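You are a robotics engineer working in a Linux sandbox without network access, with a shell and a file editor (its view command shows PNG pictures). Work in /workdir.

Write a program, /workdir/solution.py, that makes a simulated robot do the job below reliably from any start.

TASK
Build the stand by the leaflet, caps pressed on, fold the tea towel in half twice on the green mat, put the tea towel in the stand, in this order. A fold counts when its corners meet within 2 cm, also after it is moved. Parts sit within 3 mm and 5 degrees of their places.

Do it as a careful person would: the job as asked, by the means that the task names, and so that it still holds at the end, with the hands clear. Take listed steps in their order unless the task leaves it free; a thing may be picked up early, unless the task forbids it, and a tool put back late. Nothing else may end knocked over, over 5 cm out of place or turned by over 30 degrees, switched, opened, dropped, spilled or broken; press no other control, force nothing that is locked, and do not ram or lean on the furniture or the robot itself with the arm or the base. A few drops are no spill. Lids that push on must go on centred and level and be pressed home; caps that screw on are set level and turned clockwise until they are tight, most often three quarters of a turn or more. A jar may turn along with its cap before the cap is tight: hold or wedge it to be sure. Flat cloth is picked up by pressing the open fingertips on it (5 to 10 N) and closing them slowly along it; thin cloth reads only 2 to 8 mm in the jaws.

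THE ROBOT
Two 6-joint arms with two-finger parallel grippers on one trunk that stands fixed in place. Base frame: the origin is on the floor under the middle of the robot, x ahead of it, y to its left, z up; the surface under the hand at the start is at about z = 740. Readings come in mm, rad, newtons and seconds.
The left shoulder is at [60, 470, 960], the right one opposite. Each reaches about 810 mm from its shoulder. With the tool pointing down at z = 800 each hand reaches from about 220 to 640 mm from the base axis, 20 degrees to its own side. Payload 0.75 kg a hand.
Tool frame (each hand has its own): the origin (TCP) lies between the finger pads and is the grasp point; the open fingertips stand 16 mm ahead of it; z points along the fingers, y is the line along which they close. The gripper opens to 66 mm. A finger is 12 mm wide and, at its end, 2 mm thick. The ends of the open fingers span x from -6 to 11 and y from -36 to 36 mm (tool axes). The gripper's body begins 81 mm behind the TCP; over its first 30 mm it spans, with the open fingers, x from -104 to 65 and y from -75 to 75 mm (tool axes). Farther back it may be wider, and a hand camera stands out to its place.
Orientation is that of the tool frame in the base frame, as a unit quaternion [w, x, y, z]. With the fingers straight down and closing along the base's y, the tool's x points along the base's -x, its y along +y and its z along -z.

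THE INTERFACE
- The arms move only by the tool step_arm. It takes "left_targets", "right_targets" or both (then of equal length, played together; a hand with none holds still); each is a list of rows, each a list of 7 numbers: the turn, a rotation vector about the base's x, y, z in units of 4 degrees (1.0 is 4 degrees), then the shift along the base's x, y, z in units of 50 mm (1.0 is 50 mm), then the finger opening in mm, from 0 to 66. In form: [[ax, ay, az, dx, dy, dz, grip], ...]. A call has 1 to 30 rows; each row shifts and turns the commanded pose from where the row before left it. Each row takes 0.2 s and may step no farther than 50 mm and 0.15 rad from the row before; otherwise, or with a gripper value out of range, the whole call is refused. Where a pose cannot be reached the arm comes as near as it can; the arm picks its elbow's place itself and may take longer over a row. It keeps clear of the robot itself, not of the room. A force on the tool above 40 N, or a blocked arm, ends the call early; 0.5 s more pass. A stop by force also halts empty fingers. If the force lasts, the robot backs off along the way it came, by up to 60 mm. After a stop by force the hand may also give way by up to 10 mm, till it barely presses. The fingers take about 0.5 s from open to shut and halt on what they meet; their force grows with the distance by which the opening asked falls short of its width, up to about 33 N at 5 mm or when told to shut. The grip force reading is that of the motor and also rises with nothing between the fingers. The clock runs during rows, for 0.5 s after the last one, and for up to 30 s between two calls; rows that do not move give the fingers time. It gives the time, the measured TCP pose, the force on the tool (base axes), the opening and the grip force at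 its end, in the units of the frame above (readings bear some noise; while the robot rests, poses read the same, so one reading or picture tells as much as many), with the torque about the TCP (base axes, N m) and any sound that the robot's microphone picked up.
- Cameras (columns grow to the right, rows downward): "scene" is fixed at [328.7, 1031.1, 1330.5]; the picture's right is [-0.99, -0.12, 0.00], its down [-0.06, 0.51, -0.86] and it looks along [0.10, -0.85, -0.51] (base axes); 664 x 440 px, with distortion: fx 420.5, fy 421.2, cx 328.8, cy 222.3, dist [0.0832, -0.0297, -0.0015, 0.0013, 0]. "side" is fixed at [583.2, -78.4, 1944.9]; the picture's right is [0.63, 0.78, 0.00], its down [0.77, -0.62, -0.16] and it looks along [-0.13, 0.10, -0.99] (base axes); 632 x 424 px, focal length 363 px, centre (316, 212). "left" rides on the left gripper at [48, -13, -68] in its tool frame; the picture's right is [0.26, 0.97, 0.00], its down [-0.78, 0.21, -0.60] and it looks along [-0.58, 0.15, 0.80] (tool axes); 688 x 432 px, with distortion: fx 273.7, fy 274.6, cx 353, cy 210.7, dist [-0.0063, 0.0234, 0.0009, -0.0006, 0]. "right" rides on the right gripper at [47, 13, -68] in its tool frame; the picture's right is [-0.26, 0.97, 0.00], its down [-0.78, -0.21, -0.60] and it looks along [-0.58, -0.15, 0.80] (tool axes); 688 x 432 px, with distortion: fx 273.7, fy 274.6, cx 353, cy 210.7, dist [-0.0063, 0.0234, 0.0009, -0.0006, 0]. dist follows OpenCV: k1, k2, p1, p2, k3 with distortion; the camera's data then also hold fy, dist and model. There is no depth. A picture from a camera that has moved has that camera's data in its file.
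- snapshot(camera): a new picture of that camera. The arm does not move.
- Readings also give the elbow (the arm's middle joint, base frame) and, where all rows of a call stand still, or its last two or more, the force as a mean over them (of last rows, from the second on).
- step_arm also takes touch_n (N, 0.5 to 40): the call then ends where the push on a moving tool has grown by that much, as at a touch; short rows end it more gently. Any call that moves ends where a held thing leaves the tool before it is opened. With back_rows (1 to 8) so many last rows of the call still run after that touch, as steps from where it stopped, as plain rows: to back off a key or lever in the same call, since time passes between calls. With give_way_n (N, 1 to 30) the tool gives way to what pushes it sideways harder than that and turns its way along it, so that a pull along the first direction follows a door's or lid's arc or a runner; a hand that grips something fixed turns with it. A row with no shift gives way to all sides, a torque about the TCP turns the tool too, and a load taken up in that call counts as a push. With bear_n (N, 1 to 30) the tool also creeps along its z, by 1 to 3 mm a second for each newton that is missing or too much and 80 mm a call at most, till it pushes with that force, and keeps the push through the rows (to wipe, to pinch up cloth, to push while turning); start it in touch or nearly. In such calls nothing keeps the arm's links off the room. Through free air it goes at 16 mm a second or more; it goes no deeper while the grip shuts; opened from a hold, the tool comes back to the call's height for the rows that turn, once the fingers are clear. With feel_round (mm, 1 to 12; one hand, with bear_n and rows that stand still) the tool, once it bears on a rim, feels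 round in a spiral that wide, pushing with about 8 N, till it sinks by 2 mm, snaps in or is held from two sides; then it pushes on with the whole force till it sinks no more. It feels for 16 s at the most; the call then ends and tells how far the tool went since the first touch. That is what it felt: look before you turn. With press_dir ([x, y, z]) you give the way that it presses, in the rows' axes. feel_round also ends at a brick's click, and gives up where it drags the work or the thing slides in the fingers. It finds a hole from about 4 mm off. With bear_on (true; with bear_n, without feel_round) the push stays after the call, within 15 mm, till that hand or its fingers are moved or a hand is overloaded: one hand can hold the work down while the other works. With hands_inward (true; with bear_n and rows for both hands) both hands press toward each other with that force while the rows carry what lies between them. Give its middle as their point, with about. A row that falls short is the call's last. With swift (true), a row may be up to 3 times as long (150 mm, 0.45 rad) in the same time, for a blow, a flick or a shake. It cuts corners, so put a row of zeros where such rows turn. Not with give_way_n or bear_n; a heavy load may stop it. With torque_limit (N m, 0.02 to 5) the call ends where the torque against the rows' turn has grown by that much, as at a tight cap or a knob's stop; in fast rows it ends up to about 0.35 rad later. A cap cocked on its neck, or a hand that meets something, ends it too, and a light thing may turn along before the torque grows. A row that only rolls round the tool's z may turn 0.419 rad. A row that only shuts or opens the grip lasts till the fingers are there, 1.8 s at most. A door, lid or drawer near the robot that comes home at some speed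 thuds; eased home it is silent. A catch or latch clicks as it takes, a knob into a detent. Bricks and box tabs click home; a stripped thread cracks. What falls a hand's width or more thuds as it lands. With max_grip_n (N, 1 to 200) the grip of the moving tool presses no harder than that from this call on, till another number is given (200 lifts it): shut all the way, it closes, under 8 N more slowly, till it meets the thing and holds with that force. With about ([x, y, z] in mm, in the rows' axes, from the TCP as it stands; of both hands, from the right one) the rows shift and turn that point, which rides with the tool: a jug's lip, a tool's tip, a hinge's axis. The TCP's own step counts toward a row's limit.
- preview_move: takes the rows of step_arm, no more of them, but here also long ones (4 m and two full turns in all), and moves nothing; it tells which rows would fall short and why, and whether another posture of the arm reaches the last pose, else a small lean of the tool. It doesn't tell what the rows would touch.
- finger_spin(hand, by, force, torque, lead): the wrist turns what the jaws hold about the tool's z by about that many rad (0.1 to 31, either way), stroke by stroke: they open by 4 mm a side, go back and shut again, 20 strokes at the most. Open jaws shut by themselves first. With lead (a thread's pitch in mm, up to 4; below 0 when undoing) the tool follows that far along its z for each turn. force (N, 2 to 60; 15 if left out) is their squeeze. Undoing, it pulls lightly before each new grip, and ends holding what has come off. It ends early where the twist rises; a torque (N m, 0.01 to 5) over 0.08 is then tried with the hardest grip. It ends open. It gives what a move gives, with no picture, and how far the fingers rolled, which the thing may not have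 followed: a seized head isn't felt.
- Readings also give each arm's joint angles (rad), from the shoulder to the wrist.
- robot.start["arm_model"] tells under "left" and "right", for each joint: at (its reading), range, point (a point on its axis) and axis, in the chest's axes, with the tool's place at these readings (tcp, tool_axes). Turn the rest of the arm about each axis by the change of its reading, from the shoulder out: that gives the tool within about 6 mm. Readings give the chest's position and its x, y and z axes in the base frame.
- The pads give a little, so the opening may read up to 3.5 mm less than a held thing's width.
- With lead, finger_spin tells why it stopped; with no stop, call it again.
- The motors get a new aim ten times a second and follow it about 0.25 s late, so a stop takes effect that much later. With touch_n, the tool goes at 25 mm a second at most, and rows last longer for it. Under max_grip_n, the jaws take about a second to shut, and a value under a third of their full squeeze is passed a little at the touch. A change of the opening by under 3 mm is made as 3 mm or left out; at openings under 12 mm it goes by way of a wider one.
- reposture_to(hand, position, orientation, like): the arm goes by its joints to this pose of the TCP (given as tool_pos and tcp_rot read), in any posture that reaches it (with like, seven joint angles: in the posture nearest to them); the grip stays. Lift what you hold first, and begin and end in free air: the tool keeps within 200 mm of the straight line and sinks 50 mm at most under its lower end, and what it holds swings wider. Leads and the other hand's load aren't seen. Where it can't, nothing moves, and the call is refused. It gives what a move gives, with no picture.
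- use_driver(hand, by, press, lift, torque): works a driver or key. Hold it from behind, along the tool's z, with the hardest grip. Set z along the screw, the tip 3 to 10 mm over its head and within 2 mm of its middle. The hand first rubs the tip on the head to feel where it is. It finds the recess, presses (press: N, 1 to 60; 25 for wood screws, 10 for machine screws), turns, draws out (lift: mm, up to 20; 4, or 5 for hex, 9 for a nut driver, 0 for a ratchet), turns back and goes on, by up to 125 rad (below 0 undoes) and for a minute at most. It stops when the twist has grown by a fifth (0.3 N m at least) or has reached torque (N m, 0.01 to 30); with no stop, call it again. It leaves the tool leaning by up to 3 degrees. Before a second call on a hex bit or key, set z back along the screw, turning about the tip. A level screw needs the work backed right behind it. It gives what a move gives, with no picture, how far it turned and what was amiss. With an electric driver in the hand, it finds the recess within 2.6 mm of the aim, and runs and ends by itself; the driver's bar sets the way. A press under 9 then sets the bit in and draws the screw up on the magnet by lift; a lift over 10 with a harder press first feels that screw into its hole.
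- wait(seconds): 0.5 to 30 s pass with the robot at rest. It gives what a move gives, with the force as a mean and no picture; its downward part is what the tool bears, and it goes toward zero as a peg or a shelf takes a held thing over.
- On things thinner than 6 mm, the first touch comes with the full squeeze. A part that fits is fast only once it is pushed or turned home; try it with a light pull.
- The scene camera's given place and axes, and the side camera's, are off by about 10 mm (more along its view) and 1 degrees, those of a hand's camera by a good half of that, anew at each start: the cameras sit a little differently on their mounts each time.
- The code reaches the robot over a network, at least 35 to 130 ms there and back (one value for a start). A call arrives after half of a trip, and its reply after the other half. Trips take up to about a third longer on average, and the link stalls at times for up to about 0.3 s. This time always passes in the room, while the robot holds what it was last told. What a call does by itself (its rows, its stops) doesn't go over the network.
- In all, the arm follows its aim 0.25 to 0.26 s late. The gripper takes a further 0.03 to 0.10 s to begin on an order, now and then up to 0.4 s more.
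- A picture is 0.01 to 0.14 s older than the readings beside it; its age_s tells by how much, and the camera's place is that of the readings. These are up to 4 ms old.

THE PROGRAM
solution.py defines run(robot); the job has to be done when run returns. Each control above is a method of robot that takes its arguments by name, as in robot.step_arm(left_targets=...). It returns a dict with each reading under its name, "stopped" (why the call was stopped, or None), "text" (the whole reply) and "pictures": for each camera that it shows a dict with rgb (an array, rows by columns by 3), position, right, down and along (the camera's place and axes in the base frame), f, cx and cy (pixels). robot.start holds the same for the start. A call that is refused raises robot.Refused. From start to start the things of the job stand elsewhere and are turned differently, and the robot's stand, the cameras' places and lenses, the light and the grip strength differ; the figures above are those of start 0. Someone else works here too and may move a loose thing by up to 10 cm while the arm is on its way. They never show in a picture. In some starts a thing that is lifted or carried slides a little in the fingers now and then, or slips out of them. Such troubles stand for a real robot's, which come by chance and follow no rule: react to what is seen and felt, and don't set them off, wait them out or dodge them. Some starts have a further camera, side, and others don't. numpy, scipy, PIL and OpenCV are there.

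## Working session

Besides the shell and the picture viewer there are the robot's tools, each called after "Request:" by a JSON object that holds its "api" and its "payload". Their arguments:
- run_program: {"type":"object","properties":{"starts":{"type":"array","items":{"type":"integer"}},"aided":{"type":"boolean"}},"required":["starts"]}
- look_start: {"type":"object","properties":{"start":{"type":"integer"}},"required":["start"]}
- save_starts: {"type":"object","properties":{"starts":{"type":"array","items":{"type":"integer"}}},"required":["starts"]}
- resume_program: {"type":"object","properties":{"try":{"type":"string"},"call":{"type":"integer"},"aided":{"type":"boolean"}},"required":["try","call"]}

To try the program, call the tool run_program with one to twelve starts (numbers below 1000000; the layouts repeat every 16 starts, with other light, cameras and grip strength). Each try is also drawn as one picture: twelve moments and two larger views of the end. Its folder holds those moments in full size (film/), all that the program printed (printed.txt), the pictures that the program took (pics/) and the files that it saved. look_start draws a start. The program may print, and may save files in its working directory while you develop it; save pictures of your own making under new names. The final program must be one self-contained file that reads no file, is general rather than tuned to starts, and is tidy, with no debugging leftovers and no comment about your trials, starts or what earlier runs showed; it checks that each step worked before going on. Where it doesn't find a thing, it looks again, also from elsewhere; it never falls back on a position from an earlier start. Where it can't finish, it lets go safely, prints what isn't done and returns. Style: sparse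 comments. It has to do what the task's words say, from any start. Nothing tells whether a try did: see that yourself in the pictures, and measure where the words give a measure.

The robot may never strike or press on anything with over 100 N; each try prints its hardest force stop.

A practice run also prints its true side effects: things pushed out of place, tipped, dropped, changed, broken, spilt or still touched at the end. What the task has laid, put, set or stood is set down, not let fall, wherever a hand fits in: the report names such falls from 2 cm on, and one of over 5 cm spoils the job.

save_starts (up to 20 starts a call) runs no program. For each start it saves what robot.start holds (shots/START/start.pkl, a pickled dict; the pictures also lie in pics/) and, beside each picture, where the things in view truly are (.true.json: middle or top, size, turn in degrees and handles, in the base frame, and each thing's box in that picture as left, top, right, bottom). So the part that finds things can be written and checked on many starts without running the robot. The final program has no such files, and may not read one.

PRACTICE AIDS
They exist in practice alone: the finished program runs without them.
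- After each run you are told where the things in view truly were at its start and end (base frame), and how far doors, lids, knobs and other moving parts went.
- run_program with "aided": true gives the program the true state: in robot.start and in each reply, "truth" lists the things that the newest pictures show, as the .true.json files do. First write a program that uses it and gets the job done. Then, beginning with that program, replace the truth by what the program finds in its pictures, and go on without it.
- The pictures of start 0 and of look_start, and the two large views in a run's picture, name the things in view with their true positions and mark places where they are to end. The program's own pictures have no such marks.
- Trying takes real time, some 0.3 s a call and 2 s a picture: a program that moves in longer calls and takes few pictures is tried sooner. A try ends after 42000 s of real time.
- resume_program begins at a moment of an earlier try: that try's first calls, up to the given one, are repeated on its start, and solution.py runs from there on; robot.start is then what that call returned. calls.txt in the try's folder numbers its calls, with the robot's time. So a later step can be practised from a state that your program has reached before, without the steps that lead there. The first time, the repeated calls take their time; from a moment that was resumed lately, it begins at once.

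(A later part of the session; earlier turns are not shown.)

View /workdir/view/a.png

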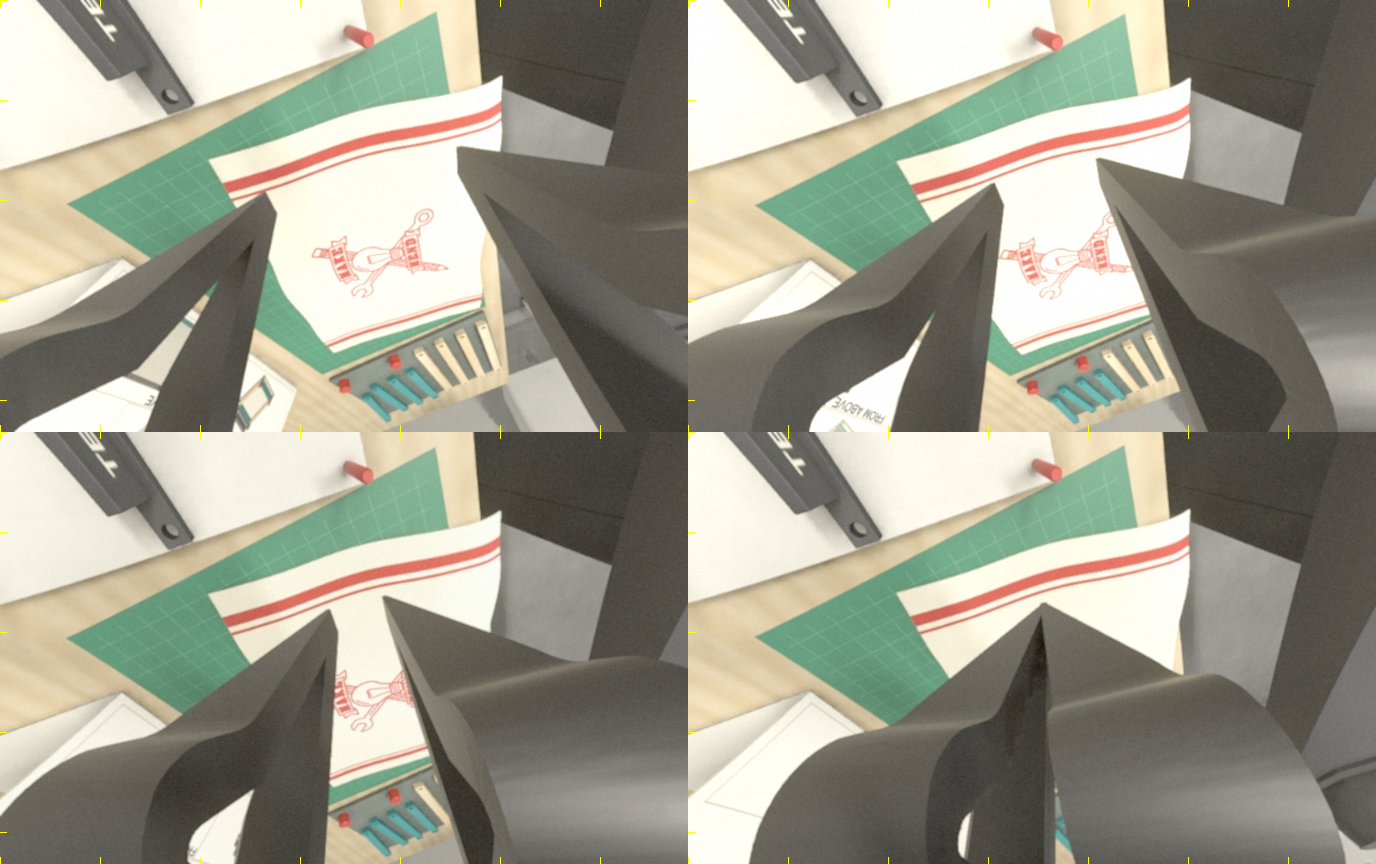

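```bash
mkdir -p /workdir/src; cd /workdir; cat > src/a_geom.py <<'E'
"""Builds the tea towel stand, folds the towel twice and lays it in the stand.

Lengths are in mm. Poses are 4 x 4 matrices in the base frame.
"""
import itertools

import cv2
import numpy as np
from scipy.optimize import least_squares
from scipy.spatial.transform import Rotation

import pickle, time, traceback  #dev
LOG = open('log.txt', 'w') if __name__ != 'sol' else None  #dev
KEPT = []  #dev
def say(*a):  #dev
    with np.printoptions(precision=2, suppress=True, linewidth=250):  #dev
        print(*[round(x, 2) if isinstance(x, float) else x for x in a], file=LOG, flush=True)  #dev
def keep(*a):  #dev
    if LOG:  #dev
        with open('log.pkl', 'ab') as f:  #dev
            pickle.dump(a, f)  #dev

TABLE = 740.0
UP = np.array([0.0, 0.0, 1.0])
rad, deg, norm = np.radians, np.degrees, np.linalg.norm


class Trouble(Exception):
    """A step that did not work."""


# ---------------------------------------------------------------- geometry

def rx(a):
    c, s = np.cos(a), np.sin(a)
    return np.array([[1, 0, 0], [0, c, -s], [0, s, c]])


def ry(a):
    c, s = np.cos(a), np.sin(a)
    return np.array([[c, 0, s], [0, 1, 0], [-s, 0, c]])


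def rz(a):
    c, s = np.cos(a), np.sin(a)
    return np.array([[c, -s, 0], [s, c, 0], [0, 0, 1]])


def spin(vector):
    return cv2.Rodrigues(np.asarray(vector, float))[0]


def turn_of(matrix):
    return Rotation.from_matrix(matrix[:3, :3]).as_rotvec()


def frame(position=(0, 0, 0), axes=np.eye(3)):
    pose = np.eye(4)
    pose[:3, :3], pose[:3, 3] = axes, position
    return pose


def inverse(pose):
    return frame(-pose[:3, :3].T @ pose[:3, 3], pose[:3, :3].T)


def apply(pose, points):
    return np.asarray(points, float) @ pose[:3, :3].T + pose[:3, 3]


def shifted(pose, by):
    return frame(pose[:3, 3] + by, pose[:3, :3])


def raised(pose, by):
    return shifted(pose, by * UP)


def blend(a, b, share):
    axes = spin(share * turn_of(b @ inverse(a))) @ a[:3, :3]
    return frame(a[:3, 3] + share * (b[:3, 3] - a[:3, 3]), axes)


def unit(vector):
    return vector / max(norm(vector), 1e-9)


def wrap(angle, period=2 * np.pi):
    return (angle + period / 2) % period - period / 2


def bearing(vector):
    return np.arctan2(vector[1], vector[0])


def toward(angle):
    return np.array([np.cos(angle), np.sin(angle), 0.0])


def at_height(point, z):
    return np.array([point[0], point[1], z])


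def tool_pose(position, heading, pitch=0.0, roll=0.0):
    """Fingers down; the hand camera looks along heading, and pitch leans the fingers that way."""
    return frame(position, rz(heading) @ rx(roll) @ ry(np.pi - pitch))


def heading_of(pose):
    return bearing(pose[:3, 1]) - np.pi / 2
E
cat > src/b_arm.py <<'E'


# ---------------------------------------------------------------- arms

UPPER_ARM, FOREARM, HAND = np.array([59.6, 0.0, 300.0]), 300.0, 199.8
TIP = 16.0
OPEN = 66.0
JOINT_LOW = np.array([-2.0, -1.6, 0.45, -2.6, 0.15, -2.9])
JOINT_HIGH = np.array([2.0, 1.17, 2.95, 2.6, 2.1, 2.9])
FRICTION = rad([0.33, 0.7, 0.4, 0.15, 0.12, 0.2])
SAG = rad([0.0, 0.14, 0.06, 0.0, 0.0, 0.0])


class Arm:
    """Kinematics, calibration and friction state of one arm."""

    def __init__(self, name, start):
        self.name = name
        self.side = 1 if name == 'left' else -1
        self.shoulder = np.array(start['arm_model'][name]['point'][1]) + start['chest position']
        self.errors = np.zeros(16)
        self.bias = np.zeros((2, 6))
        self.grip = OPEN
        self.update(start)
        self.aim = self.read.copy()
        self.slack = np.zeros(6)
        self.goal = self.pose
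        self.mount = inverse(self.fk(self.read)) @ camera_pose(start['pictures'][name])

    def update(self, reply):
        w, x, y, z = reply[self.name + '_tcp_rot']
        axes = Rotation.from_quat([x, y, z, w]).as_matrix()
        self.read = self.ik(frame(reply[self.name + '_tool_pos'], axes))
        self.opening = reply[self.name + '_grip_width']
        self.force = np.array(reply[self.name + '_contact_force'])

    def fk(self, q):
        upper = rz(q[0]) @ ry(q[1])
        fore = upper @ ry(q[2])
        axes = fore @ rz(q[3]) @ ry(q[4]) @ rz(q[5])
        return frame(self.shoulder + upper @ UPPER_ARM + FOREARM * fore[:, 2] + HAND * axes[:, 2], axes)

    def ik(self, pose):
        wrist = pose[:3, 3] - HAND * pose[:3, 2] - self.shoulder
        upper, crook = norm(UPPER_ARM), np.arctan2(UPPER_ARM[0], UPPER_ARM[2])
        bend = np.arccos(np.clip((wrist @ wrist - upper ** 2 - FOREARM ** 2) / (2 * upper * FOREARM), -1, 1))
        waist = bearing(wrist)
        lift = (np.arctan2(norm(wrist[:2]), wrist[2]) - crook
                - np.arctan2(FOREARM * np.sin(bend), upper + FOREARM * np.cos(bend)))
        rest = (rz(waist) @ ry(lift + bend + crook)).T @ pose[:3, :3]
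        return np.array([waist, lift, bend + crook, bearing(rest[:, 2]),
                         np.arccos(np.clip(rest[2, 2], -1, 1)), np.arctan2(rest[2, 1], -rest[2, 0])])

    def margin(self, pose):
        """How far the nearest joint is from its limit at this pose; below zero it is out of reach."""
        q = self.ik(pose)
        return min((q - JOINT_LOW).min(), (JOINT_HIGH - q).min())

    @staticmethod
    def load(q):
        """Rough gravity torque on each joint, N m."""
        fore = ry(q[1] + q[2])
        hand = fore @ rz(q[3]) @ ry(q[4])
        lever = np.cross(hand[:, 2], -0.7 * UP)
        elbow = lever[1] + 4.1 * fore[0, 2]
        shoulder = elbow + 0.024 * (ry(q[1]) @ UPPER_ARM)[0]
        return np.array([0.0, shoulder, elbow, lever @ fore[:, 2], lever @ hand[:, 1], 0.0])

    def offsets(self, q, errors=None):
        errors = self.errors if errors is None else errors
        flex = np.r_[0, errors[12:16], 0] * (self.load(q) - [0, 8, 4, 0, 0, 0])
        return rad(errors[:6] + flex)

    def true_camera(self, q, errors=None):
        errors = self.errors if errors is None else errors
        mount = frame(self.mount[:3, 3] + errors[6:9], spin(rad(errors[9:12])) @ self.mount[:3, :3])
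        return self.fk(q + self.offsets(q, errors)) @ mount

    @property
    def pose(self):
        return self.fk(self.read + self.offsets(self.read))

    def reading_for(self, pose):
        q = self.ik(pose)
        return q - self.offsets(q)

    def lag(self, q, slack):
        """How far the joints rest from their aim after moving in the directions slack (-1 to 1)."""
        share = (slack + 1) / 2
        return SAG * self.load(q) - slack * FRICTION + (1 - share) * self.bias[0] + share * self.bias[1]

    def learn(self, before, rate):
        moved = self.read - before
        for j in np.flatnonzero((np.abs(moved) > rad(0.2)) & (moved * self.slack > 0) & (np.abs(self.slack) > 0.99)):
            miss = (self.read - self.aim - self.lag(self.read, self.slack))[j]
            way = int(moved[j] > 0)
            self.bias[way, j] = np.clip(self.bias[way, j] + rate * miss, -0.02, 0.02)
            keep('lag', self.name, j, way, self.read, self.read - self.aim, moved, rate)  #dev

    def natural_heading(self, point):
        return bearing(point - self.shoulder)


def camera_pose(picture):
    axes = np.array([picture['right'], picture['down'], picture['along']], float).T
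    return frame(picture['position'], Rotation.from_matrix(axes).as_matrix())


class Rig:
    """Moves the arms to true poses and takes pictures."""

    def __init__(self, robot):
        self.robot = robot
        self.left, self.right = Arm('left', robot.start), Arm('right', robot.start)
        self.arms = (self.left, self.right)
        self.clock = 0.0  #dev
        self.calls = 0  #dev
        self.truth = robot.start.get('truth')  #dev

    def take(self, reply):
        for arm in self.arms:
            arm.update(reply)
        self.clock = reply['clock']  #dev
        self.calls += 1  #dev
        self.reply = reply  #dev
        return reply

    def resync(self, arm, pose=None):
        """Gives the arm an absolute aim, after a call that left the aim unknown."""
        if pose is not None:
            arm.goal = pose
        q = arm.reading_for(arm.goal)
        arm.slack = np.clip((q - arm.read) / rad(0.3), -1, 1)
        arm.aim = q - arm.lag(q, arm.slack)
        aim = arm.fk(arm.aim)
        x, y, z, w = Rotation.from_matrix(aim[:3, :3]).as_quat()
        self.take(self.robot.reposture_to(hand=arm.name, position=aim[:3, 3].tolist(), orientation=[w, x, y, z]))

    def send(self, aims, **options):
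        """Plays joint aims, {arm: [q, ...]}; returns why the call was stopped, if it was."""
        for first in range(0, len(next(iter(aims.values()))), 30):
            rows = {}
            for arm, path in aims.items():
                poses = [arm.fk(q) for q in [arm.aim] + path[first:first + 30]]
                rows[arm.name + '_targets'] = [
                    [*(deg(turn_of(b @ inverse(a))) / 4).tolist(), *((b - a)[:3, 3] / 50).tolist(), float(arm.grip)]
                    for a, b in zip(poses, poses[1:])]
                arm.aim = path[first:first + 30][-1]
            reply = self.take(self.robot.step_arm(**rows, **options))
            if reply['stopped'] or 'out of reach' in reply['text']:
                say('   STOP', reply['stopped'], [l for l in reply['text'].split('\n') if 'reach' in l])  #dev
                return reply['stopped'] or 'out of reach'
        return None

    def follow(self, paths, speed=180.0, **options):
        """Moves along {arm: [pose, ...]} together, easing in and out."""
        paths = {arm: [arm.goal] + path for arm, path in paths.items()}
        spans = np.max([[max(norm((b - a)[:3, 3]), 270 * norm(turn_of(b @ inverse(a))), 1e-3)
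                         for a, b in zip(path, path[1:])] for path in paths.values()], axis=0)
        marks = np.r_[0, np.cumsum(spans)]
        top = min(speed, 180.0) * 0.2
        steps = []
        while sum(steps) < marks[-1]:
            steps.insert(0, min(top, 3.0 * 2 ** len(steps)))
        if len(steps) > 3:
            steps = [steps[0] / 2] + steps
        places = np.interp(np.cumsum(steps) / sum(steps) * marks[-1], marks, np.arange(len(marks)))
        aims, before, slacks = {}, {}, {}
        for arm, path in paths.items():
            aims[arm], before[arm] = [], arm.read
            last, slack, aim = arm.reading_for(path[0]), arm.slack, arm.aim
            for place in places:
                k = min(int(place), len(spans) - 1)
                pose = blend(path[k], path[k + 1], place - k)
                q = arm.reading_for(pose)
                if arm.margin(pose) < min(-0.06, arm.margin(path[0]) - 0.01) or abs(q[5] - last[5]) > 1:
                    raise Trouble(f'the {arm.name} arm cannot reach {pose[:3, 3].round()}')
                slack = np.clip(slack + (q - last) / rad(0.1), -1, 1)
                last = q
                aims[arm].append(q - arm.lag(q, slack))
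            slacks[arm] = slack
        aims = self.within_limits(aims)
        for arm, path in paths.items():
            arm.goal, arm.slack = path[-1], slacks[arm]
        stopped = self.send(aims, **options)
        if not stopped and not options:
            for arm in paths:
                arm.learn(before[arm], 0.0)
        return stopped

    @staticmethod
    def within_limits(aims):
        """Splits the rows that would step too far."""
        out = {arm: [] for arm in aims}
        for row in zip(*aims.values()):
            lasts = [out[arm][-1] if out[arm] else arm.aim for arm in aims]
            pairs = [(arm.fk(a), arm.fk(b)) for arm, a, b in zip(aims, lasts, row)]
            parts = int(max(max(norm((b - a)[:3, 3]) / 47, norm(turn_of(b @ inverse(a))) / 0.143) for a, b in pairs)) + 1
            for arm, a, b in zip(aims, lasts, row):
                out[arm] += [a + (b - a) * (k + 1) / parts for k in range(parts)]
        return out

    def move(self, arm, *poses, speed=180.0):
        """A free move; a wide turn of the wrist goes the way that its joint allows."""
        path = [arm.goal]
        for pose in poses:
            start, roll = path[-1], (arm.ik(path[-1])[5], arm.ik(pose)[5])
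            if abs(roll[1] - roll[0]) > 1.5:
                for share in (0.25, 0.5, 0.75):
                    fingers = unit(start[:3, 2] + share * (pose[:3, 2] - start[:3, 2]))
                    axes = spin(np.cross(start[:3, 2], fingers)) @ start[:3, :3]
                    q = arm.ik(frame(blend(start, pose, share)[:3, 3], axes))
                    path.append(arm.fk(np.r_[q[:5], roll[0] + share * (roll[1] - roll[0])]))
            path.append(pose)
        self.move_together({arm: path[1:]}, speed)

    def move_together(self, paths, speed=180.0):
        stopped = self.follow(paths, speed)
        if stopped:
            for arm in paths:
                self.resync(arm, arm.pose)
            raise Trouble(f'a move was stopped: {stopped}')

    def settle(self, *arms, within=1.0, tries=5):
        """Works off what friction left of the way to the goal."""
        for _ in range(tries):
            aims, before = {}, {}
            for arm in arms:
                miss = arm.goal @ inverse(arm.pose)
                if max(norm((arm.goal - arm.pose)[:3, 3]), 130 * norm(turn_of(miss))) < within:
                    continue
                q = arm.reading_for(arm.goal)
                due = np.abs(q - arm.read) > within * rad([0.055, 0.055, 0.08, 0.15, 0.15, 0.2])
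                way = np.sign(q - arm.read)
                onward = due & (way * arm.slack > 0.99)
                arm.slack = np.where(due, way, arm.slack)
                aim = np.where(onward, arm.aim + q - arm.read, np.where(due, q - arm.lag(q, 0.85 * arm.slack), arm.aim))
                aims[arm], before[arm] = [(arm.aim + aim) / 2, aim], arm.read
            if not aims or self.send(aims):
                break
            for arm in aims:
                arm.learn(before[arm], 0.0)
            say('      settle', *[np.r_[(a.goal - a.pose)[:3, 3], deg(turn_of(a.goal @ inverse(a.pose)))] for a in aims])  #dev

    def jaws(self, arm, opening, rows=1, **options):
        arm.grip = opening
        self.send({arm: [arm.aim] * rows}, **options)
        return arm.opening

    def shoot(self, arm, tag=''):
        reply = self.robot.snapshot(camera=arm.name)
        picture = reply['pictures'][arm.name]
        self.truth = reply.get('truth')  #dev
        shot = Shot(picture, arm)
        say('   shot', self.calls + 1, arm.name, tag, 't', self.clock, arm.pose[:3, 3])  #dev
        self.calls += 1  #dev
        keep('shot', self.calls, tag, arm.name, picture, arm.errors.copy(), arm.mount, arm.opening, self.truth)  #dev
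        return shot
E
cat > src/c_shot.py <<'E'


# ---------------------------------------------------------------- pictures

class Shot:
    """A picture of a hand camera, with the camera's calibrated pose."""

    def __init__(self, picture, arm):
        self.arm, self.opening = arm, arm.opening
        self.rgb = np.ascontiguousarray(picture['rgb'])
        self.lens = np.array([[picture['f'], 0, picture['cx']], [0, picture.get('fy', picture['f']), picture['cy']], [0, 0, 1]])
        self.dist = np.array(picture.get('dist', np.zeros(5)), float)
        self.read = arm.ik(camera_pose(picture) @ inverse(arm.mount))
        self.locate()

    def locate(self):
        self.camera = self.arm.true_camera(self.read)
        self.tool = self.arm.fk(self.read + self.arm.offsets(self.read))

    def project(self, points):
        """Pixels of points in the base frame; far outside the picture for points beside or behind it."""
        local = (np.asarray(points, float) - self.camera[:3, 3]) @ self.camera[:3, :3]
        depth = np.maximum(local[..., 2], 1e-3)
        x, y = np.clip(local[..., 0] / depth, -3, 3), np.clip(local[..., 1] / depth, -3, 3)
        k1, k2, p1, p2, k3 = self.dist
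        r2 = np.minimum(x * x + y * y, 3.0)
        radial = 1 + r2 * (k1 + r2 * (k2 + r2 * k3))
        u = x * radial + 2 * p1 * x * y + p2 * (r2 + 2 * x * x)
        v = y * radial + p1 * (r2 + 2 * y * y) + 2 * p2 * x * y
        pixels = np.stack([u * self.lens[0, 0] + self.lens[0, 2], v * self.lens[1, 1] + self.lens[1, 2]], -1)
        return np.where(local[..., 2:] > 1, pixels, -1e4)

    def rays(self, pixels):
        flat = cv2.undistortPoints(np.asarray(pixels, float).reshape(-1, 1, 2), self.lens, self.dist)[:, 0]
        return np.c_[flat, np.ones(len(flat))] @ self.camera[:3, :3].T

    def on_plane(self, pixels, z):
        rays = self.rays(pixels)
        return self.camera[:3, 3] + rays * ((z - self.camera[2, 3]) / np.minimum(rays[:, 2:], -1e-3))


def lookup(image, pixels, smooth=cv2.INTER_LINEAR):
    """Values of an image at pixels of any shape; zero outside it."""
    grid = np.asarray(pixels, np.float32)
    flat = grid if grid.ndim == 3 else grid.reshape(-1, 1, 2)
    return cv2.remap(image, flat, None, smooth).reshape(grid.shape[:-1] + image.shape[2:])


class Chart:
    """A level grid of points, for seeing pictures as from straight above."""

    def __init__(self, low, high, cell):
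        self.low, self.cell = np.array(low[:2], float), cell
        self.x, self.y = np.meshgrid(np.arange(low[0], high[0], cell), np.arange(low[1], high[1], cell))

    def pixels(self, shot, z):
        return shot.project(np.stack([self.x, self.y, np.full_like(self.x, z)], -1))

    def place(self, cells):
        return self.low + self.cell * np.asarray(cells, float)

    def cells(self, points):
        return (np.asarray(points, float)[..., :2] - self.low) / self.cell


# ---------------------------------------------------------------- self-calibration

CLOTH = TABLE + 1.0
ERROR_SPREAD = np.array([0.7, 0.7, 1, 2, 2, 2, 5, 5, 5, 0.6, 0.6, 0.6, 0.05, 0.1, 0.5, 0.5])


def calibration_poses(arm, centre):
    """Views of centre that differ in every joint."""
    poses = []
    for heading, pitch, roll, distance, slant in (
            (0, 0, 0, 250, 18), (-55, 10, 20, 230, 25), (-100, -5, 0, 250, 10), (-20, 30, -25, 190, 10),
            (0, -18, 10, 170, 35), (55, 10, -15, 220, 20), (100, 0, 22, 240, 20), (20, 30, 25, 290, 10),
            (0, 15, 0, 330, 40)):
        axes = tool_pose(centre, arm.natural_heading(centre) + arm.side * rad(heading), rad(pitch), arm.side * rad(roll))
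        sight = axes[:3, :3] @ ry(-rad(slant)) @ UP
        pose = shifted(axes, -distance * sight - axes[:3, :3] @ arm.mount[:3, 3])
        pose[2, 3] = max(pose[2, 3], TABLE + 115)
        for _ in range(40):
            if arm.margin(pose) > 0.15:
                poses.append(pose)
                break
            pose = shifted(pose, -10 * toward(arm.natural_heading(pose[:3, 3])))
    return poses


def shared_points(shots, centre):
    """Rays of the spots on the cloth's level that two pictures share: (picture, picture, ray, ray)."""
    chart = Chart(centre[:2] - [230, 290], centre[:2] + [230, 290], 0.8)
    sift, found = cv2.SIFT_create(900, contrastThreshold=0.02), []
    for shot in shots:
        pixels = chart.pixels(shot, CLOTH)
        grey = cv2.cvtColor(shot.rgb, cv2.COLOR_RGB2GRAY)
        bright = cv2.erode((cv2.blur(grey, (5, 5)) > 0.3 * np.percentile(grey, 90)).astype(np.uint8), np.ones((9, 9)))
        mask = cv2.erode(lookup(bright, pixels, cv2.INTER_NEAREST), np.ones((9, 9)))
        keys, marks = sift.detectAndCompute(lookup(grey, pixels, cv2.INTER_CUBIC), mask)
        spots = chart.place(np.reshape([key.pt for key in keys], (-1, 2)))
        local = apply(inverse(shot.camera), np.c_[spots, np.full(len(spots), CLOTH)])
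        found.append((spots, marks, local / local[:, 2:]))
    pairs, chance = [], np.random.default_rng(0)
    for i, j in itertools.combinations(range(len(shots)), 2):
        if min(len(found[i][0]), len(found[j][0])) < 15:
            continue
        near = cv2.BFMatcher().knnMatch(found[i][1], found[j][1], k=2)
        near = np.array([(m.queryIdx, m.trainIdx) for m, n in near if m.distance < 0.75 * n.distance])
        if len(near) < 15:
            continue
        _, good = cv2.findHomography(found[i][0][near[:, 0]], found[j][0][near[:, 1]], cv2.RANSAC, 1.5)
        if good is not None and good.sum() >= 15:
            pairs += [(i, j, found[i][2][a], found[j][2][b]) for a, b in chance.permutation(near[good[:, 0] > 0])[:40]]
    return pairs


def calibrate(arms, shots, centre):
    """Fits joint offsets and camera mounts so that all pictures agree; returns the misfit in pixels."""
    pairs = shared_points(shots, centre)
    if len(pairs) < 400:
        return np.inf
    first, second, out, back = (np.array(column) for column in zip(*pairs))

    def misfit(x):
        errors = dict(zip(arms, x.reshape(len(arms), -1)))
        cameras = np.array([shot.arm.true_camera(shot.read, errors[shot.arm]) for shot in shots])
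        rays = np.einsum('nij,nj->ni', cameras[first, :3, :3], out)
        spots = cameras[first, :3, 3] + rays * (CLOTH - cameras[first, 2, 3:]) / rays[:, 2:]
        seen = np.einsum('nji,nj->ni', cameras[second, :3, :3], spots - cameras[second, :3, 3])
        return (shots[0].lens[0, 0] * (seen[:, :2] / seen[:, 2:] - back[:, :2])).ravel()

    x, spread = np.zeros(16 * len(arms)), np.tile(ERROR_SPREAD, len(arms))
    for scale in (20.0, 3.0, 1.0, 0.7):
        weight = 0.15 / np.hypot(1, misfit(x) / scale)
        x = least_squares(lambda x: np.r_[weight * misfit(x), x / spread], x, max_nfev=8).x
    for arm, errors in zip(arms, x.reshape(len(arms), -1)):
        arm.errors = errors
        arm.goal = arm.pose
        say('cal', arm.name, errors)  #dev
    for shot in shots:
        shot.locate()
    say('cal pairs', len(pairs), 'misfit', float(np.median(np.abs(misfit(x)))), np.bincount(np.r_[first, second]))  #dev
    return np.median(np.abs(misfit(x)))
E
cat > dev/build.py <<'E'
import sys,glob,re
# usage: build.py [final] [extra files...]
args=sys.argv[1:]; final='final' in args; extra=[a for a in args if a!='final']
src=''.join(open(f).read() for f in sorted(glob.glob('/workdir/src/*.py')))
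for f in extra: src+='\n\n'+open(f).read()
if final:
    src='\n'.join(l for l in src.split('\n') if not l.rstrip().endswith('#dev'))
    src=re.sub(r'\n{4,}','\n\n\n',src); src=src.replace('Rotation\n\n\nTABLE','Rotation\n\nTABLE')
compile(src,'s','exec')
open('/workdir/solution.py','w').write(src)
E
cat > dev/lib.py <<'E'
import sys,glob,types,pickle,numpy as np,cv2
sol=types.ModuleType('sol'); sys.modules['sol']=sol
exec(compile(''.join(open(f).read() for f in sorted(glob.glob('/workdir/src/*.py'))),'/workdir/dev/_all.py','exec'),sol.__dict__)
open('/workdir/dev/_all.py','w').write(''.join(open(f).read() for f in sorted(glob.glob('/workdir/src/*.py'))))
from sol import *
np.set_printoptions(precision=2,suppress=True,linewidth=200)
def start(s): return pickle.load(open(f'/workdir/shots/{s%16}/start.pkl','rb'))
def rundir(r): return glob.glob(f'/workdir/runs/{r}')[0] if '/' not in r else r
def records(r,kind=None):
    out=[]
    with open(rundir(r)+'/log.pkl','rb') as f:
        while True:
            try: e=pickle.load(f)
            except Exception: break
            if kind is None or e[0]==kind: out.append(e)
    return out
_S0=None
def shots(r,tag=None):
    global _S0
    _S0=_S0 or start(0); out=[]
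    for _,n,t,h,pic,err,mount,op,truth in records(r,'shot'):
        if tag is not None and not t.startswith(tag): continue
        a=Arm(h,_S0); a.errors=err; a.mount=mount; a.opening=op
        s=Shot(pic,a); s.tag=t; s.n=n; s.truth=truth; out.append(s)
    return out
def grid(ims,fn='/workdir/view/a.png',cols=2,scale=1,labels=None):
    ims=[np.ascontiguousarray(i if i.ndim==3 else np.dstack([i]*3)) for i in ims]
    if scale!=1: ims=[cv2.resize(i,None,fx=scale,fy=scale,interpolation=cv2.INTER_AREA if scale<1 else cv2.INTER_CUBIC) for i in ims]
    H=max(i.shape[0] for i in ims);W=max(i.shape[1] for i in ims)
    out=np.zeros((H*((len(ims)+cols-1)//cols),W*min(cols,len(ims)),3),np.uint8)
    for k,i in enumerate(ims):
        y,x=k//cols*H,k%cols*W; out[y:y+i.shape[0],x:x+i.shape[1]]=i
        if labels: cv2.putText(out,str(labels[k]),(x+3,y+14),0,0.5,(255,255,0),1)
    cv2.imwrite(fn,out[:,:,::-1])
def dots(im,uv,c=(0,255,0),r=1):
    for u in np.reshape(uv,(-1,2)):
        if np.abs(u).max()<3000: cv2.circle(im,(int(round(u[0]*16)),int(round(u[1]*16))),int(r*16),c,-1,cv2.LINE_AA,4)
E
cat > dev/e5.py <<'E'
def rest_pose(arm):
    return tool_pose(arm.shoulder + [260, 0, 40], 0)

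def run(robot):
    try:
        rig = Rig(robot); centre = np.array([430, 0, CLOTH]); S = []
        for arm in rig.arms: rig.resync(arm, rest_pose(arm))
        for arm in rig.arms:
            for pose in calibration_poses(arm, centre):
                rig.move(arm, pose); S.append(rig.shoot(arm, 'cal'))
            rig.move(arm, rest_pose(arm))
        calibrate(rig.arms, S, centre)
        rng = np.random.default_rng(0)
        for arm in rig.arms:
            for k in range(7):
                p = arm.shoulder + rng.uniform(280, 540) * toward(-arm.side * rng.uniform(-0.3, 0.7)); p[2] = rng.uniform(850, 930)
                rig.move(arm, tool_pose(p, rng.uniform(-1, 1)))
                say('move', (arm.goal - arm.pose)[:3, 3], deg(turn_of(arm.goal @ inverse(arm.pose))))
                rig.settle(arm, within=0.7)
                rig.shoot(arm, 'test')
                rig.move(arm, raised(arm.goal, -15), speed=30)
                say('down', (arm.goal - arm.pose)[:3, 3], deg(turn_of(arm.goal @ inverse(arm.pose))))
            rig.move(arm, rest_pose(arm))
    except Exception:
        say(traceback.format_exc())
E
python3 dev/build.py dev/e5.py; cd dev; python3 -c "
from lib import *
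for h in ('left','right'):
    a=Arm(h,start(0))
    for p in calibration_poses(a,np.array([430,0,741.])): print(p[:3,3],deg(a.ik(p)).round(), a.load(a.ik(p)))
"
```

```text
[421.87  30.21 912.21] [-51.  51.  38.  -0.  91.   1.] [ 0.   10.57  4.1   0.    0.    0.  ]
[419.07  79.16 868.56] [-48.  28.  91.   2.  39.  59.] [ 0.    8.47  3.86 -0.02  0.26  0.  ]
[394.    11.71 919.52] [-56.  49.  40.   5.  91.  96.] [ 0.   10.47  4.11 -0.06  0.01  0.  ]
[470.97  62.8  855.  ] [-33.  46.  66. -42.  64.  50.] [ 0.   10.07  3.9   0.39 -0.02  0.  ]
[376.18  64.74 855.  ] [-55.  55.  43.   9. 101.  -5.] [ 0.   10.55  3.84 -0.1  -0.22  0.  ]
[376.8   43.5  866.67] [-54.  30.  87.   0.  46. -58.] [ 0.    8.71  3.89 -0.    0.22  0.  ]
[355.28  64.17 893.  ] [ -52.   53.   40.   -4.  109. -101.] [ 0.   10.45  3.84  0.05 -0.26  0.  ]
[299.38   0.24 917.26] [-76.  33.  78.  41.  68. -53.] [ 0.    9.    3.9  -0.4  -0.05  0.  ]
[312.11 169.7  878.54] [-50.   8. 119.  -1.  39.   3.] [0.   5.86 3.48 0.01 0.18 0.  ]
[421.68 -32.18 910.98] [50. 50. 40.  0. 91. -1.] [ 0.   10.53  4.1  -0.    0.    0.  ]
[420.92 -80.08 867.52] [ 48.  28.  91.  -2.  39. -59.] [0.   8.49 3.85 0.01 0.26 0.  ]
[395.98 -11.53 918.44] [ 56.  49.  39.  -5.  91. -96.] [ 0.   10.49  4.11  0.06  0.01  0.  ]
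[470.87 -63.64 855.  ] [ 33.  46.  67.  42.  64. -50.] [ 0.   10.06  3.9  -0.39 -0.03  0.  ]
[381.94 -59.04 855.  ] [ 55.  58.  37.  -9. 103.   4.] [ 0.   10.72  3.86  0.1  -0.22  0.  ]
[375.33 -44.06 864.95] [54. 30. 87. -0. 45. 58.] [0.   8.69 3.87 0.   0.22 0.  ]
[353.44 -64.15 892.26] [ 53.  53.  41.   4. 108. 101.] [ 0.   10.42  3.84 -0.05 -0.26  0.  ]
[299.61  -2.16 916.  ] [ 76.  32.  79. -41.  68.  54.] [ 0.    8.97  3.89  0.4  -0.05  0.  ]
[ 312.12 -171.35  876.92] [ 50.   8. 119.   1.  38.  -3.] [ 0.    5.84  3.46 -0.01  0.18  0.  ]
```

Request:
{"api": "run_program", "payload": {"starts": [0,2,3], "aided": true}}

```text
start 0: the program ran to its end; ended at 202 s after 146 calls; force stops 0; side effects: none; picture: runs/006_start0/film.png
truly, at the start (base frame, mm): stand middle [499.0, -344.0, 779.0], turned -98.0 degrees; long slat middle [328.0, 432.0, 754.0], turned -87.0 degrees; long slat middle [371.0, 435.0, 754.0], turned -87.0 degrees; long slat middle [414.0, 437.0, 754.0], turned -87.0 degrees; long slat middle [457.0, 440.0, 754.0], turned -87.0 degrees; short slat middle [497.0, 482.0, 754.0], turned -87.0 degrees; short slat middle [540.0, 484.0, 754.0], turned -87.0 degrees; short slat middle [583.0, 486.0, 754.0], turned -87.0 degrees; short slat middle [628.0, 520.0, 754.0], turned 86.0 degrees; price board middle [499.0, -344.0, 778.0], turned -98.0 degrees; dowel cap middle [514.0, 295.0, 758.0], turned -160.0 degrees; dowel cap middle [628.0, 310.0, 758.0], turned -46.0 degrees; tea towel middle [433.0, 32.0, 741.0], its own corners [[327.0, 261.0, 741.0], [262.0, -134.0, 733.0], [532.0, -190.0, 741.0], [599.0, 205.0, 741.0]], 100% lying open; green mat top [485.0, 30.0, 740.0], turned -90.0 degrees; stand top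 [499.0, -344.0, 752.0], turned -98.0 degrees
truly, at the end (base frame, mm): stand middle [499.0, -344.0, 779.0], turned -98.0 degrees; long slat middle [328.0, 432.0, 754.0], turned -87.0 degrees; long slat middle [371.0, 435.0, 754.0], turned -87.0 degrees; long slat middle [414.0, 437.0, 754.0], turned -87.0 degrees; long slat middle [457.0, 440.0, 754.0], turned -87.0 degrees; short slat middle [497.0, 482.0, 754.0], turned -87.0 degrees; short slat middle [540.0, 484.0, 754.0], turned -87.0 degrees; short slat middle [583.0, 486.0, 754.0], turned -87.0 degrees; short slat middle [628.0, 520.0, 754.0], turned 86.0 degrees; price board middle [499.0, -344.0, 778.0], turned -98.0 degrees; dowel cap middle [514.0, 295.0, 758.0], turned -160.0 degrees; dowel cap middle [628.0, 310.0, 758.0], turned -46.0 degrees; tea towel middle [433.0, 32.0, 741.0], its own corners [[327.0, 261.0, 741.0], [262.0, -134.0, 733.0], [532.0, -190.0, 741.0], [599.0, 205.0, 741.0]], 100% lying open; green mat top [485.0, 30.0, 740.0], turned -90.0 degrees; slat board middle [478.0, 441.0, 744.0], turned -87.0 degrees

start 2: the program ran to its end; ended at 205 s after 149 calls; force stops 0; side effects: none; picture: runs/006_start2/film.png
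truly, at the start (base frame, mm): stand middle [503.0, -452.0, 779.0], turned -92.0 degrees; long slat middle [317.0, 219.0, 754.0], turned 80.0 degrees; long slat middle [376.0, 346.0, 754.0], turned -91.0 degrees; long slat middle [419.0, 346.0, 754.0], turned -91.0 degrees; long slat middle [462.0, 345.0, 754.0], turned -91.0 degrees; short slat middle [505.0, 384.0, 754.0], turned -91.0 degrees; short slat middle [548.0, 384.0, 754.0], turned -91.0 degrees; short slat middle [628.0, 419.0, 754.0], turned -96.0 degrees; short slat middle [716.0, 313.0, 745.0], turned 92.0 degrees; price board middle [503.0, -452.0, 778.0], turned -92.0 degrees; dowel cap middle [547.0, 194.0, 758.0], turned 164.0 degrees; dowel cap middle [609.0, 207.0, 758.0], turned 115.0 degrees; tea towel middle [490.0, -91.0, 741.0], its own corners [[287.0, 60.0, 741.0], [418.0, -320.0, 741.0], [683.0, -240.0, 745.0], [553.0, 140.0, 741.0]], 100% lying open; green mat top [485.0, -70.0, 740.0], turned -90.0 degrees; stand top [503.0, -452.0, 752.0], turned -92.0 degrees; slat board middle [483.0, 345.0, 744.0], turned -91.0 degrees
truly, at the end (base frame, mm): stand middle [503.0, -452.0, 779.0], turned -92.0 degrees; long slat middle [317.0, 219.0, 754.0], turned 80.0 degrees; long slat middle [376.0, 346.0, 754.0], turned -91.0 degrees; long slat middle [419.0, 346.0, 754.0], turned -91.0 degrees; long slat middle [462.0, 345.0, 754.0], turned -91.0 degrees; short slat middle [505.0, 384.0, 754.0], turned -91.0 degrees; short slat middle [548.0, 384.0, 754.0], turned -91.0 degrees; short slat middle [628.0, 419.0, 754.0], turned -96.0 degrees; short slat middle [716.0, 313.0, 745.0], turned 92.0 degrees; price board middle [503.0, -452.0, 778.0], turned -92.0 degrees; dowel cap middle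 [547.0, 194.0, 758.0], turned 164.0 degrees; dowel cap middle [609.0, 207.0, 758.0], turned 115.0 degrees; tea towel middle [490.0, -91.0, 741.0], its own corners [[287.0, 60.0, 741.0], [418.0, -320.0, 741.0], [683.0, -240.0, 745.0], [553.0, 140.0, 741.0]], 100% lying open; green mat top [485.0, -70.0, 740.0], turned -90.0 degrees; stand top [503.0, -452.0, 752.0], turned -92.0 degrees; slat board middle [483.0, 345.0, 744.0], turned -91.0 degrees

start 3: the program ran to its end; ended at 190 s after 139 calls; force stops 0; side effects: none; picture: runs/006_start3/film.png
truly, at the start (base frame, mm): stand middle [405.0, -316.0, 779.0], turned -94.0 degrees; long slat middle [285.0, 445.0, 754.0], turned -90.0 degrees; long slat middle [328.0, 445.0, 754.0], turned -90.0 degrees; long slat middle [371.0, 445.0, 754.0], turned -90.0 degrees; long slat middle [413.0, 445.0, 754.0], turned -90.0 degrees; short slat middle [456.0, 485.0, 754.0], turned -90.0 degrees; short slat middle [499.0, 485.0, 754.0], turned -90.0 degrees; short slat middle [542.0, 485.0, 754.0], turned -90.0 degrees; short slat middle [621.0, 513.0, 751.0], turned -103.0 degrees; price board middle [405.0, -316.0, 778.0], turned -94.0 degrees; dowel cap middle [459.0, 288.0, 758.0], turned 162.0 degrees; dowel cap middle [674.0, 352.0, 749.0], turned -136.0 degrees; tea towel middle [377.0, 69.0, 740.0], its own corners [[295.0, 304.0, 760.0], [210.0, -77.0, 705.0], [453.0, -162.0, 741.0], [559.0, 224.0, 741.0]], 100% lying open; green mat top [435.0, 30.0, 740.0], turned -90.0 degrees; stand top [405.0, -316.0, 752.0], turned -94.0 degrees; slat board middle [435.0, 445.0, 744.0], turned -90.0 degrees
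truly, at the end (base frame, mm): stand middle [405.0, -316.0, 779.0], turned -94.0 degrees; long slat middle [285.0, 445.0, 754.0], turned -90.0 degrees; long slat middle [328.0, 445.0, 754.0], turned -90.0 degrees; long slat middle [371.0, 445.0, 754.0], turned -90.0 degrees; long slat middle [413.0, 445.0, 754.0], turned -90.0 degrees; short slat middle [456.0, 485.0, 754.0], turned -90.0 degrees; short slat middle [499.0, 485.0, 754.0], turned -90.0 degrees; short slat middle [542.0, 485.0, 754.0], turned -90.0 degrees; short slat middle [621.0, 513.0, 751.0], turned -103.0 degrees; price board middle [405.0, -316.0, 778.0], turned -94.0 degrees; dowel cap middle [459.0, 288.0, 758.0], turned 162.0 degrees; dowel cap middle [674.0, 352.0, 749.0], turned -136.0 degrees; tea towel middle [377.0, 69.0, 740.0], its own corners [[295.0, 304.0, 760.0], [210.0, -77.0, 705.0], [453.0, -162.0, 741.0], [559.0, 224.0, 741.0]], 100% lying open; green mat top [435.0, 30.0, 740.0], turned -90.0 degrees; stand top [405.0, -316.0, 752.0], turned -94.0 degrees; slat board middle [435.0, 445.0, 744.0], turned -90.0 degrees
```

```bash
cd /workdir
for s in 0 2 3; do grep -e '^cal' -e Error -e Trouble -e STOP runs/006_start$s/log.txt; done; grep -v shot runs/006_start2/log.txt | sed -n 4,45p
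cat > dev/an4.py <<'E'
from lib import *
sys.path.insert(0,'/workdir/dev')
from an1 import plot
P=[]
runs=sys.argv[1:]
for h in ('left','right'):
  for j in range(6):
    ser=[]
    for r in runs:
        E=[e for e in records(r,'lag') if e[1]==h and e[2]==j]
        ser.append((np.array([(Arm.load(e[4])[j] if j==1 else 0)+ (e[3]*(8 if j==1 else 1))+ (0 if j==1 else min(abs(deg(e[6][j])),20)/30) for e in E]),np.array([deg(e[5][j]) for e in E])))
    P.append((f'{h} j{j}',ser))
plot(P,'/workdir/view/a.png')
E
cd dev; python3 an4.py 006_start0 006_start2 006_start3
```

```text
cal left [ 0.5  -0.14  0.43 -2.01 -1.41  1.64 -5.08 -2.17 -3.74  0.32  0.45  0.19  0.03 -0.01 -0.08 -0.23]
cal right [ 0.08 -0.29  0.75 -0.8  -0.97 -0.46 -5.58 -3.45  5.    0.44 -0.5  -0.02  0.03  0.03 -0.1  -0.13]
cal pairs 5374 misfit 0.25 [640 640 640 605 640 640 605 640 636 640 640 640 640 626 640   0 640 596]
cal left [-2.46  0.22 -0.28  5.26 -1.8   2.14 -3.54 -5.   -0.03  0.07  0.16  0.26 -0.   -0.02  0.15 -0.05]
cal right [-2.21 -0.38  0.21  4.8   1.62  0.61  0.2   4.76  3.97 -0.12 -0.42 -0.   -0.   -0.03 -0.21 -0.18]
cal pairs 3622 misfit 0.28 [512 486 567 504 520 491   0 526 208 551 468  65 216 536 530 130 495 439]
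cal left [ 0.17  0.23 -0.39 -0.    2.18  3.89 -9.93  0.57  1.89  0.12  0.39  0.37  0.01 -0.02  0.05 -0.08]
cal right [-0.97 -0.34  0.09  3.36  1.41 -2.83 -0.79 -0.75 -7.93 -0.02 -0.4  -0.25  0.02  0.01  0.09 -0.08]
cal pairs 5345 misfit 0.23 [651 656 656 512 663 657 561 634 600 635 643 660 645 572 640 338 604 363]
move [2.7  1.09 0.93] [ 0.13 -0.28 -0.28]
      settle [-1.11 -0.08  0.33 -0.19 -0.12  0.06]
      settle [ 0.86 -0.16  0.89  0.01 -0.25  0.12]
      settle [ 0.94 -0.24  0.56 -0.02 -0.08 -0.13]
      settle [ 0.36 -0.31  0.47  0.03  0.02 -0.28]
down [0.88 0.01 0.2 ] [ 0.08 -0.08 -0.21]
move [ 1.42 -0.92  1.88] [-0.31 -0.34 -0.06]
      settle [-0.17  0.86  0.77  0.19  0.01 -0.16]
      settle [-0.28  1.06 -0.33  0.19  0.01 -0.18]
      settle [ 0.13 -0.74  0.5  -0.17  0.04 -0.05]
      settle [ 2.14 -0.46  0.82 -0.18 -0.43 -0.07]
      settle [-0.12  0.2   0.79  0.03  0.2   0.21]
down [ 0.09 -0.51  0.55] [-0.1  -0.11  0.14]
move [-0.29 -0.92  1.24] [-0.12  0.04 -0.17]
      settle [ 1.51 -0.96  1.17 -0.17 -0.48  0.17]
      settle [ 0.83 -0.21  0.33 -0.05 -0.27  0.16]
      settle [ 0.2   0.87 -0.25 -0.26  0.27  0.18]
      settle [ 0.09  0.26 -0.43  0.33  0.17  0.19]
      settle [ 0.61 -0.97  0.36 -0.04 -0.02  0.18]
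down [ 0.04 -0.2   1.99] [-0.11 -0.12  0.15]
move [2.53 1.82 1.47] [-0.15 -0.35 -0.09]
      settle [ 0.08 -1.11  0.78  0.17 -0.15  0.11]
      settle [ 0.85 -1.23  2.13  0.03 -0.21 -0.  ]
      settle [ 0.87  1.57  2.15  0.06 -0.43 -0.12]
      settle [-0.07  1.21  0.49 -0.08 -0.14 -0.02]
      settle [ 0.12  0.31 -0.14 -0.15 -0.01 -0.01]
down [-0.05  0.71  0.64] [ 0.09  0.18 -0.01]
move [2.46 0.66 2.46] [-0.07 -0.32 -0.06]
      settle [ 0.92  1.46  0.83  0.14 -0.34  0.01]
      settle [ 0.2  -0.01  1.81  0.14 -0.24  0.02]
      settle [-0.36 -0.95  1.29 -0.04  0.13 -0.18]
      settle [ 1.32 -0.44  1.33 -0.2  -0.32 -0.09]
      settle [ 0.54  0.11 -0.29 -0.05  0.02 -0.09]
down [1.58 1.2  1.28] [ 0.11 -0.13  0.23]
move [ 0.7   1.28 -0.26] [0.13 0.11 0.18]
      settle [ 1.48  0.34  1.45  0.08 -0.25 -0.03]
      settle [ 1.65 -0.4   0.62 -0.04 -0.26 -0.29]
      settle [ 0.64 -0.65  0.41 -0.06 -0.16  0.18]
      settle [-0.75  0.12 -1.1  -0.    0.21  0.05]
      settle [ 1.22  0.75  2.51  0.23 -0.46 -0.03]
down [0.59 0.96 3.09] [ 0.16 -0.34 -0.02]
move [ 3.35 -0.24  3.04] [-0.19 -0.48  0.17]
```

View /workdir/view/a.png

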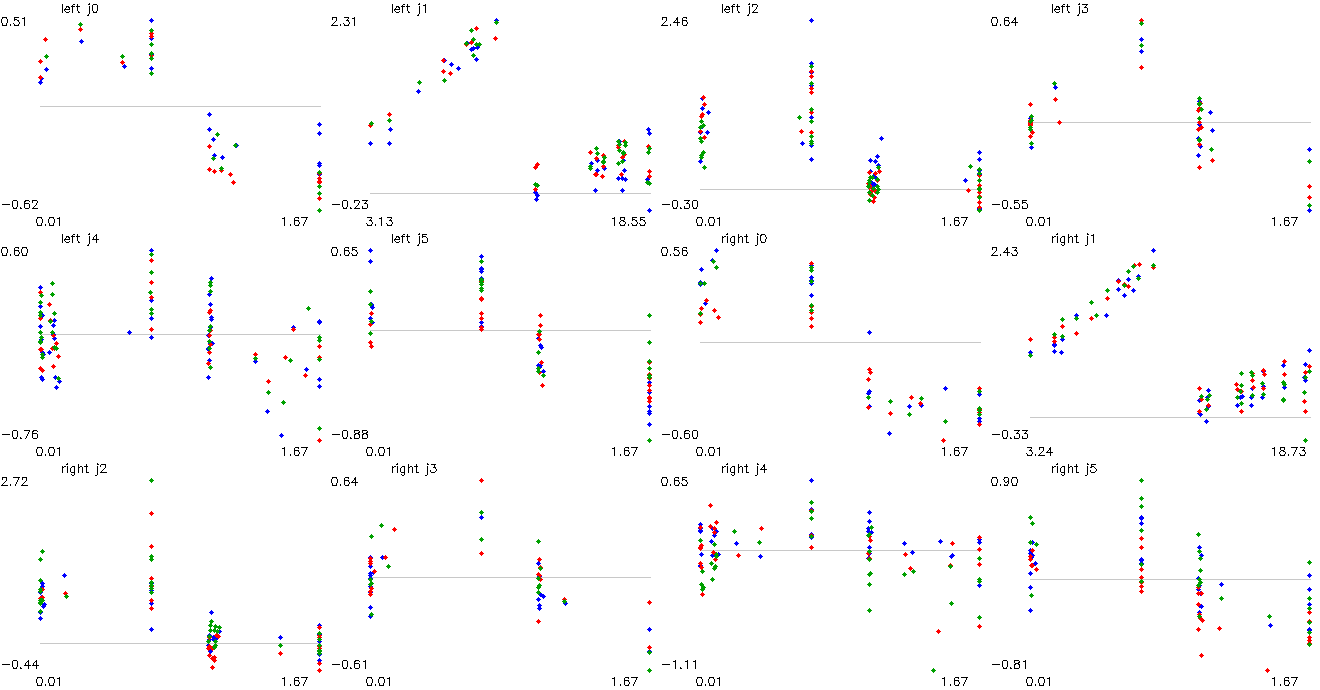

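```bash
cd /workdir/dev; python3 -c "
from lib import *
from an1 import posef
L=pickle.load(open('../runs/005_start0/log.pkl','rb')); h='right'; a=Arm(h,start(0))
for t in ('j5','j4','j0'):
    E=[e for e in L if e[0]==t][:22]
    qc=np.array([deg(a.ik(frame(*e[2][h]))) for e in E]); qm=np.array([deg(a.ik(frame(*posef(e[1],h)))) for e in E])
    print(t); print((qm-qm[0]).T.round(2))
"
```

```text
j5
[[ 0.    0.    0.02  0.04  0.04  0.03  0.04  0.04  0.04  0.04  0.01  0.01  0.03  0.04  0.04  0.03  0.03  0.04  0.04  0.04  0.04  0.01]
 [ 0.    0.    0.13  0.06  0.06  0.15  0.08  0.06  0.06  0.06  0.12  0.12  0.06  0.06  0.06  0.08  0.08  0.08  0.08  0.08  0.08  0.05]
 [ 0.    0.   -0.21 -0.1  -0.1  -0.25 -0.14 -0.1  -0.1  -0.09 -0.2  -0.2  -0.09 -0.1  -0.1  -0.12 -0.12 -0.12 -0.12 -0.12 -0.12 -0.08]
 [ 0.    0.   -0.04 -0.09 -0.09 -0.03 -0.08 -0.08 -0.08 -0.07 -0.01 -0.01 -0.07 -0.07 -0.07 -0.08 -0.08 -0.09 -0.09 -0.09 -0.09  0.01]
 [ 0.    0.    0.49  0.35  0.35  0.51  0.36  0.34  0.34  0.34  0.49  0.49  0.34  0.34  0.34  0.36  0.36  0.36  0.36  0.36  0.36  0.29]
 [ 0.    0.    0.27  0.88  0.88  1.07  1.68  2.13  2.13  2.58  2.88  2.88  2.81  2.35  2.35  1.89  1.89  1.21  1.21  0.76  0.76  0.24]]
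j4
[[ 0.   -0.   -0.01 -0.02  0.    0.    0.01  0.01 -0.01 -0.01  0.02  0.   -0.    0.06  0.01 -0.01  0.04  0.04 -0.01 -0.01  0.01  0.  ]
 [ 0.   -0.   -0.05 -0.07 -0.04 -0.04 -0.05  0.02 -0.06 -0.06 -0.06 -0.05 -0.02 -0.04 -0.06 -0.05 -0.04 -0.03 -0.05 -0.05 -0.03 -0.15]
 [ 0.    0.19  0.32  0.33  0.32  0.32  0.36  0.25  0.37  0.37  0.37  0.35  0.22  0.25  0.28  0.26  0.23  0.23  0.26  0.26  0.18  0.31]
 [ 0.   -0.    0.22  0.22  0.19  0.19  0.24  0.25  0.21  0.21  0.16  0.22  0.22 -0.01  0.09  0.14  0.3   0.18  0.29  0.29  0.12  0.11]
 [ 0.   -0.19  0.14  0.15  1.04  1.04  1.12  1.41  2.3   2.3   2.47  2.57  2.67  1.99  1.68  1.53  1.34  0.62  0.55  0.55  0.06 -0.21]
 [ 0.   -0.   -0.08 -0.1  -0.06 -0.06 -0.07 -0.07  0.04  0.04  0.08  0.05  0.15  0.17  0.09  0.06 -0.06  0.1   0.01  0.01  0.2   0.19]]
j0
[[ 0.    0.03  0.21  0.61  0.69  0.98  1.41  1.59  1.99  2.14  2.69  2.69  2.69  2.51  2.22  1.8   1.68  1.33  1.07  0.75  0.28  0.21]
 [ 0.    0.14  0.17  0.2   0.19  0.2   0.19  0.23  0.19  0.22  0.28  0.3   0.27  0.34  0.28  0.37  0.38  0.35  0.4   0.35  0.36  0.41]
 [ 0.   -0.06 -0.1  -0.07 -0.05 -0.06 -0.03 -0.16 -0.05 -0.03  0.1   0.05  0.2   0.08  0.18  0.05  0.11  0.15  0.11  0.19  0.17  0.09]
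 [ 0.    0.16  0.28  0.18  0.23  0.23  0.07  0.18  0.12  0.13  0.1   0.14  0.14  0.09  0.09  0.09  0.19  0.08  0.13  0.07  0.12  0.12]
 [ 0.   -0.04  0.43  0.43  0.27  0.27  0.2   0.23  0.07  0.01  0.48  0.11 -0.01  0.19  0.15  0.46  0.08  0.12  0.21  0.07  0.18 -0.04]
 [ 0.   -0.14 -0.34 -0.26 -0.19 -0.36 -0.33 -0.42 -0.46 -0.31 -0.44 -0.34 -0.34 -0.39 -0.33 -0.41 -0.56 -0.3  -0.47 -0.3  -0.33 -0.4 ]]
```

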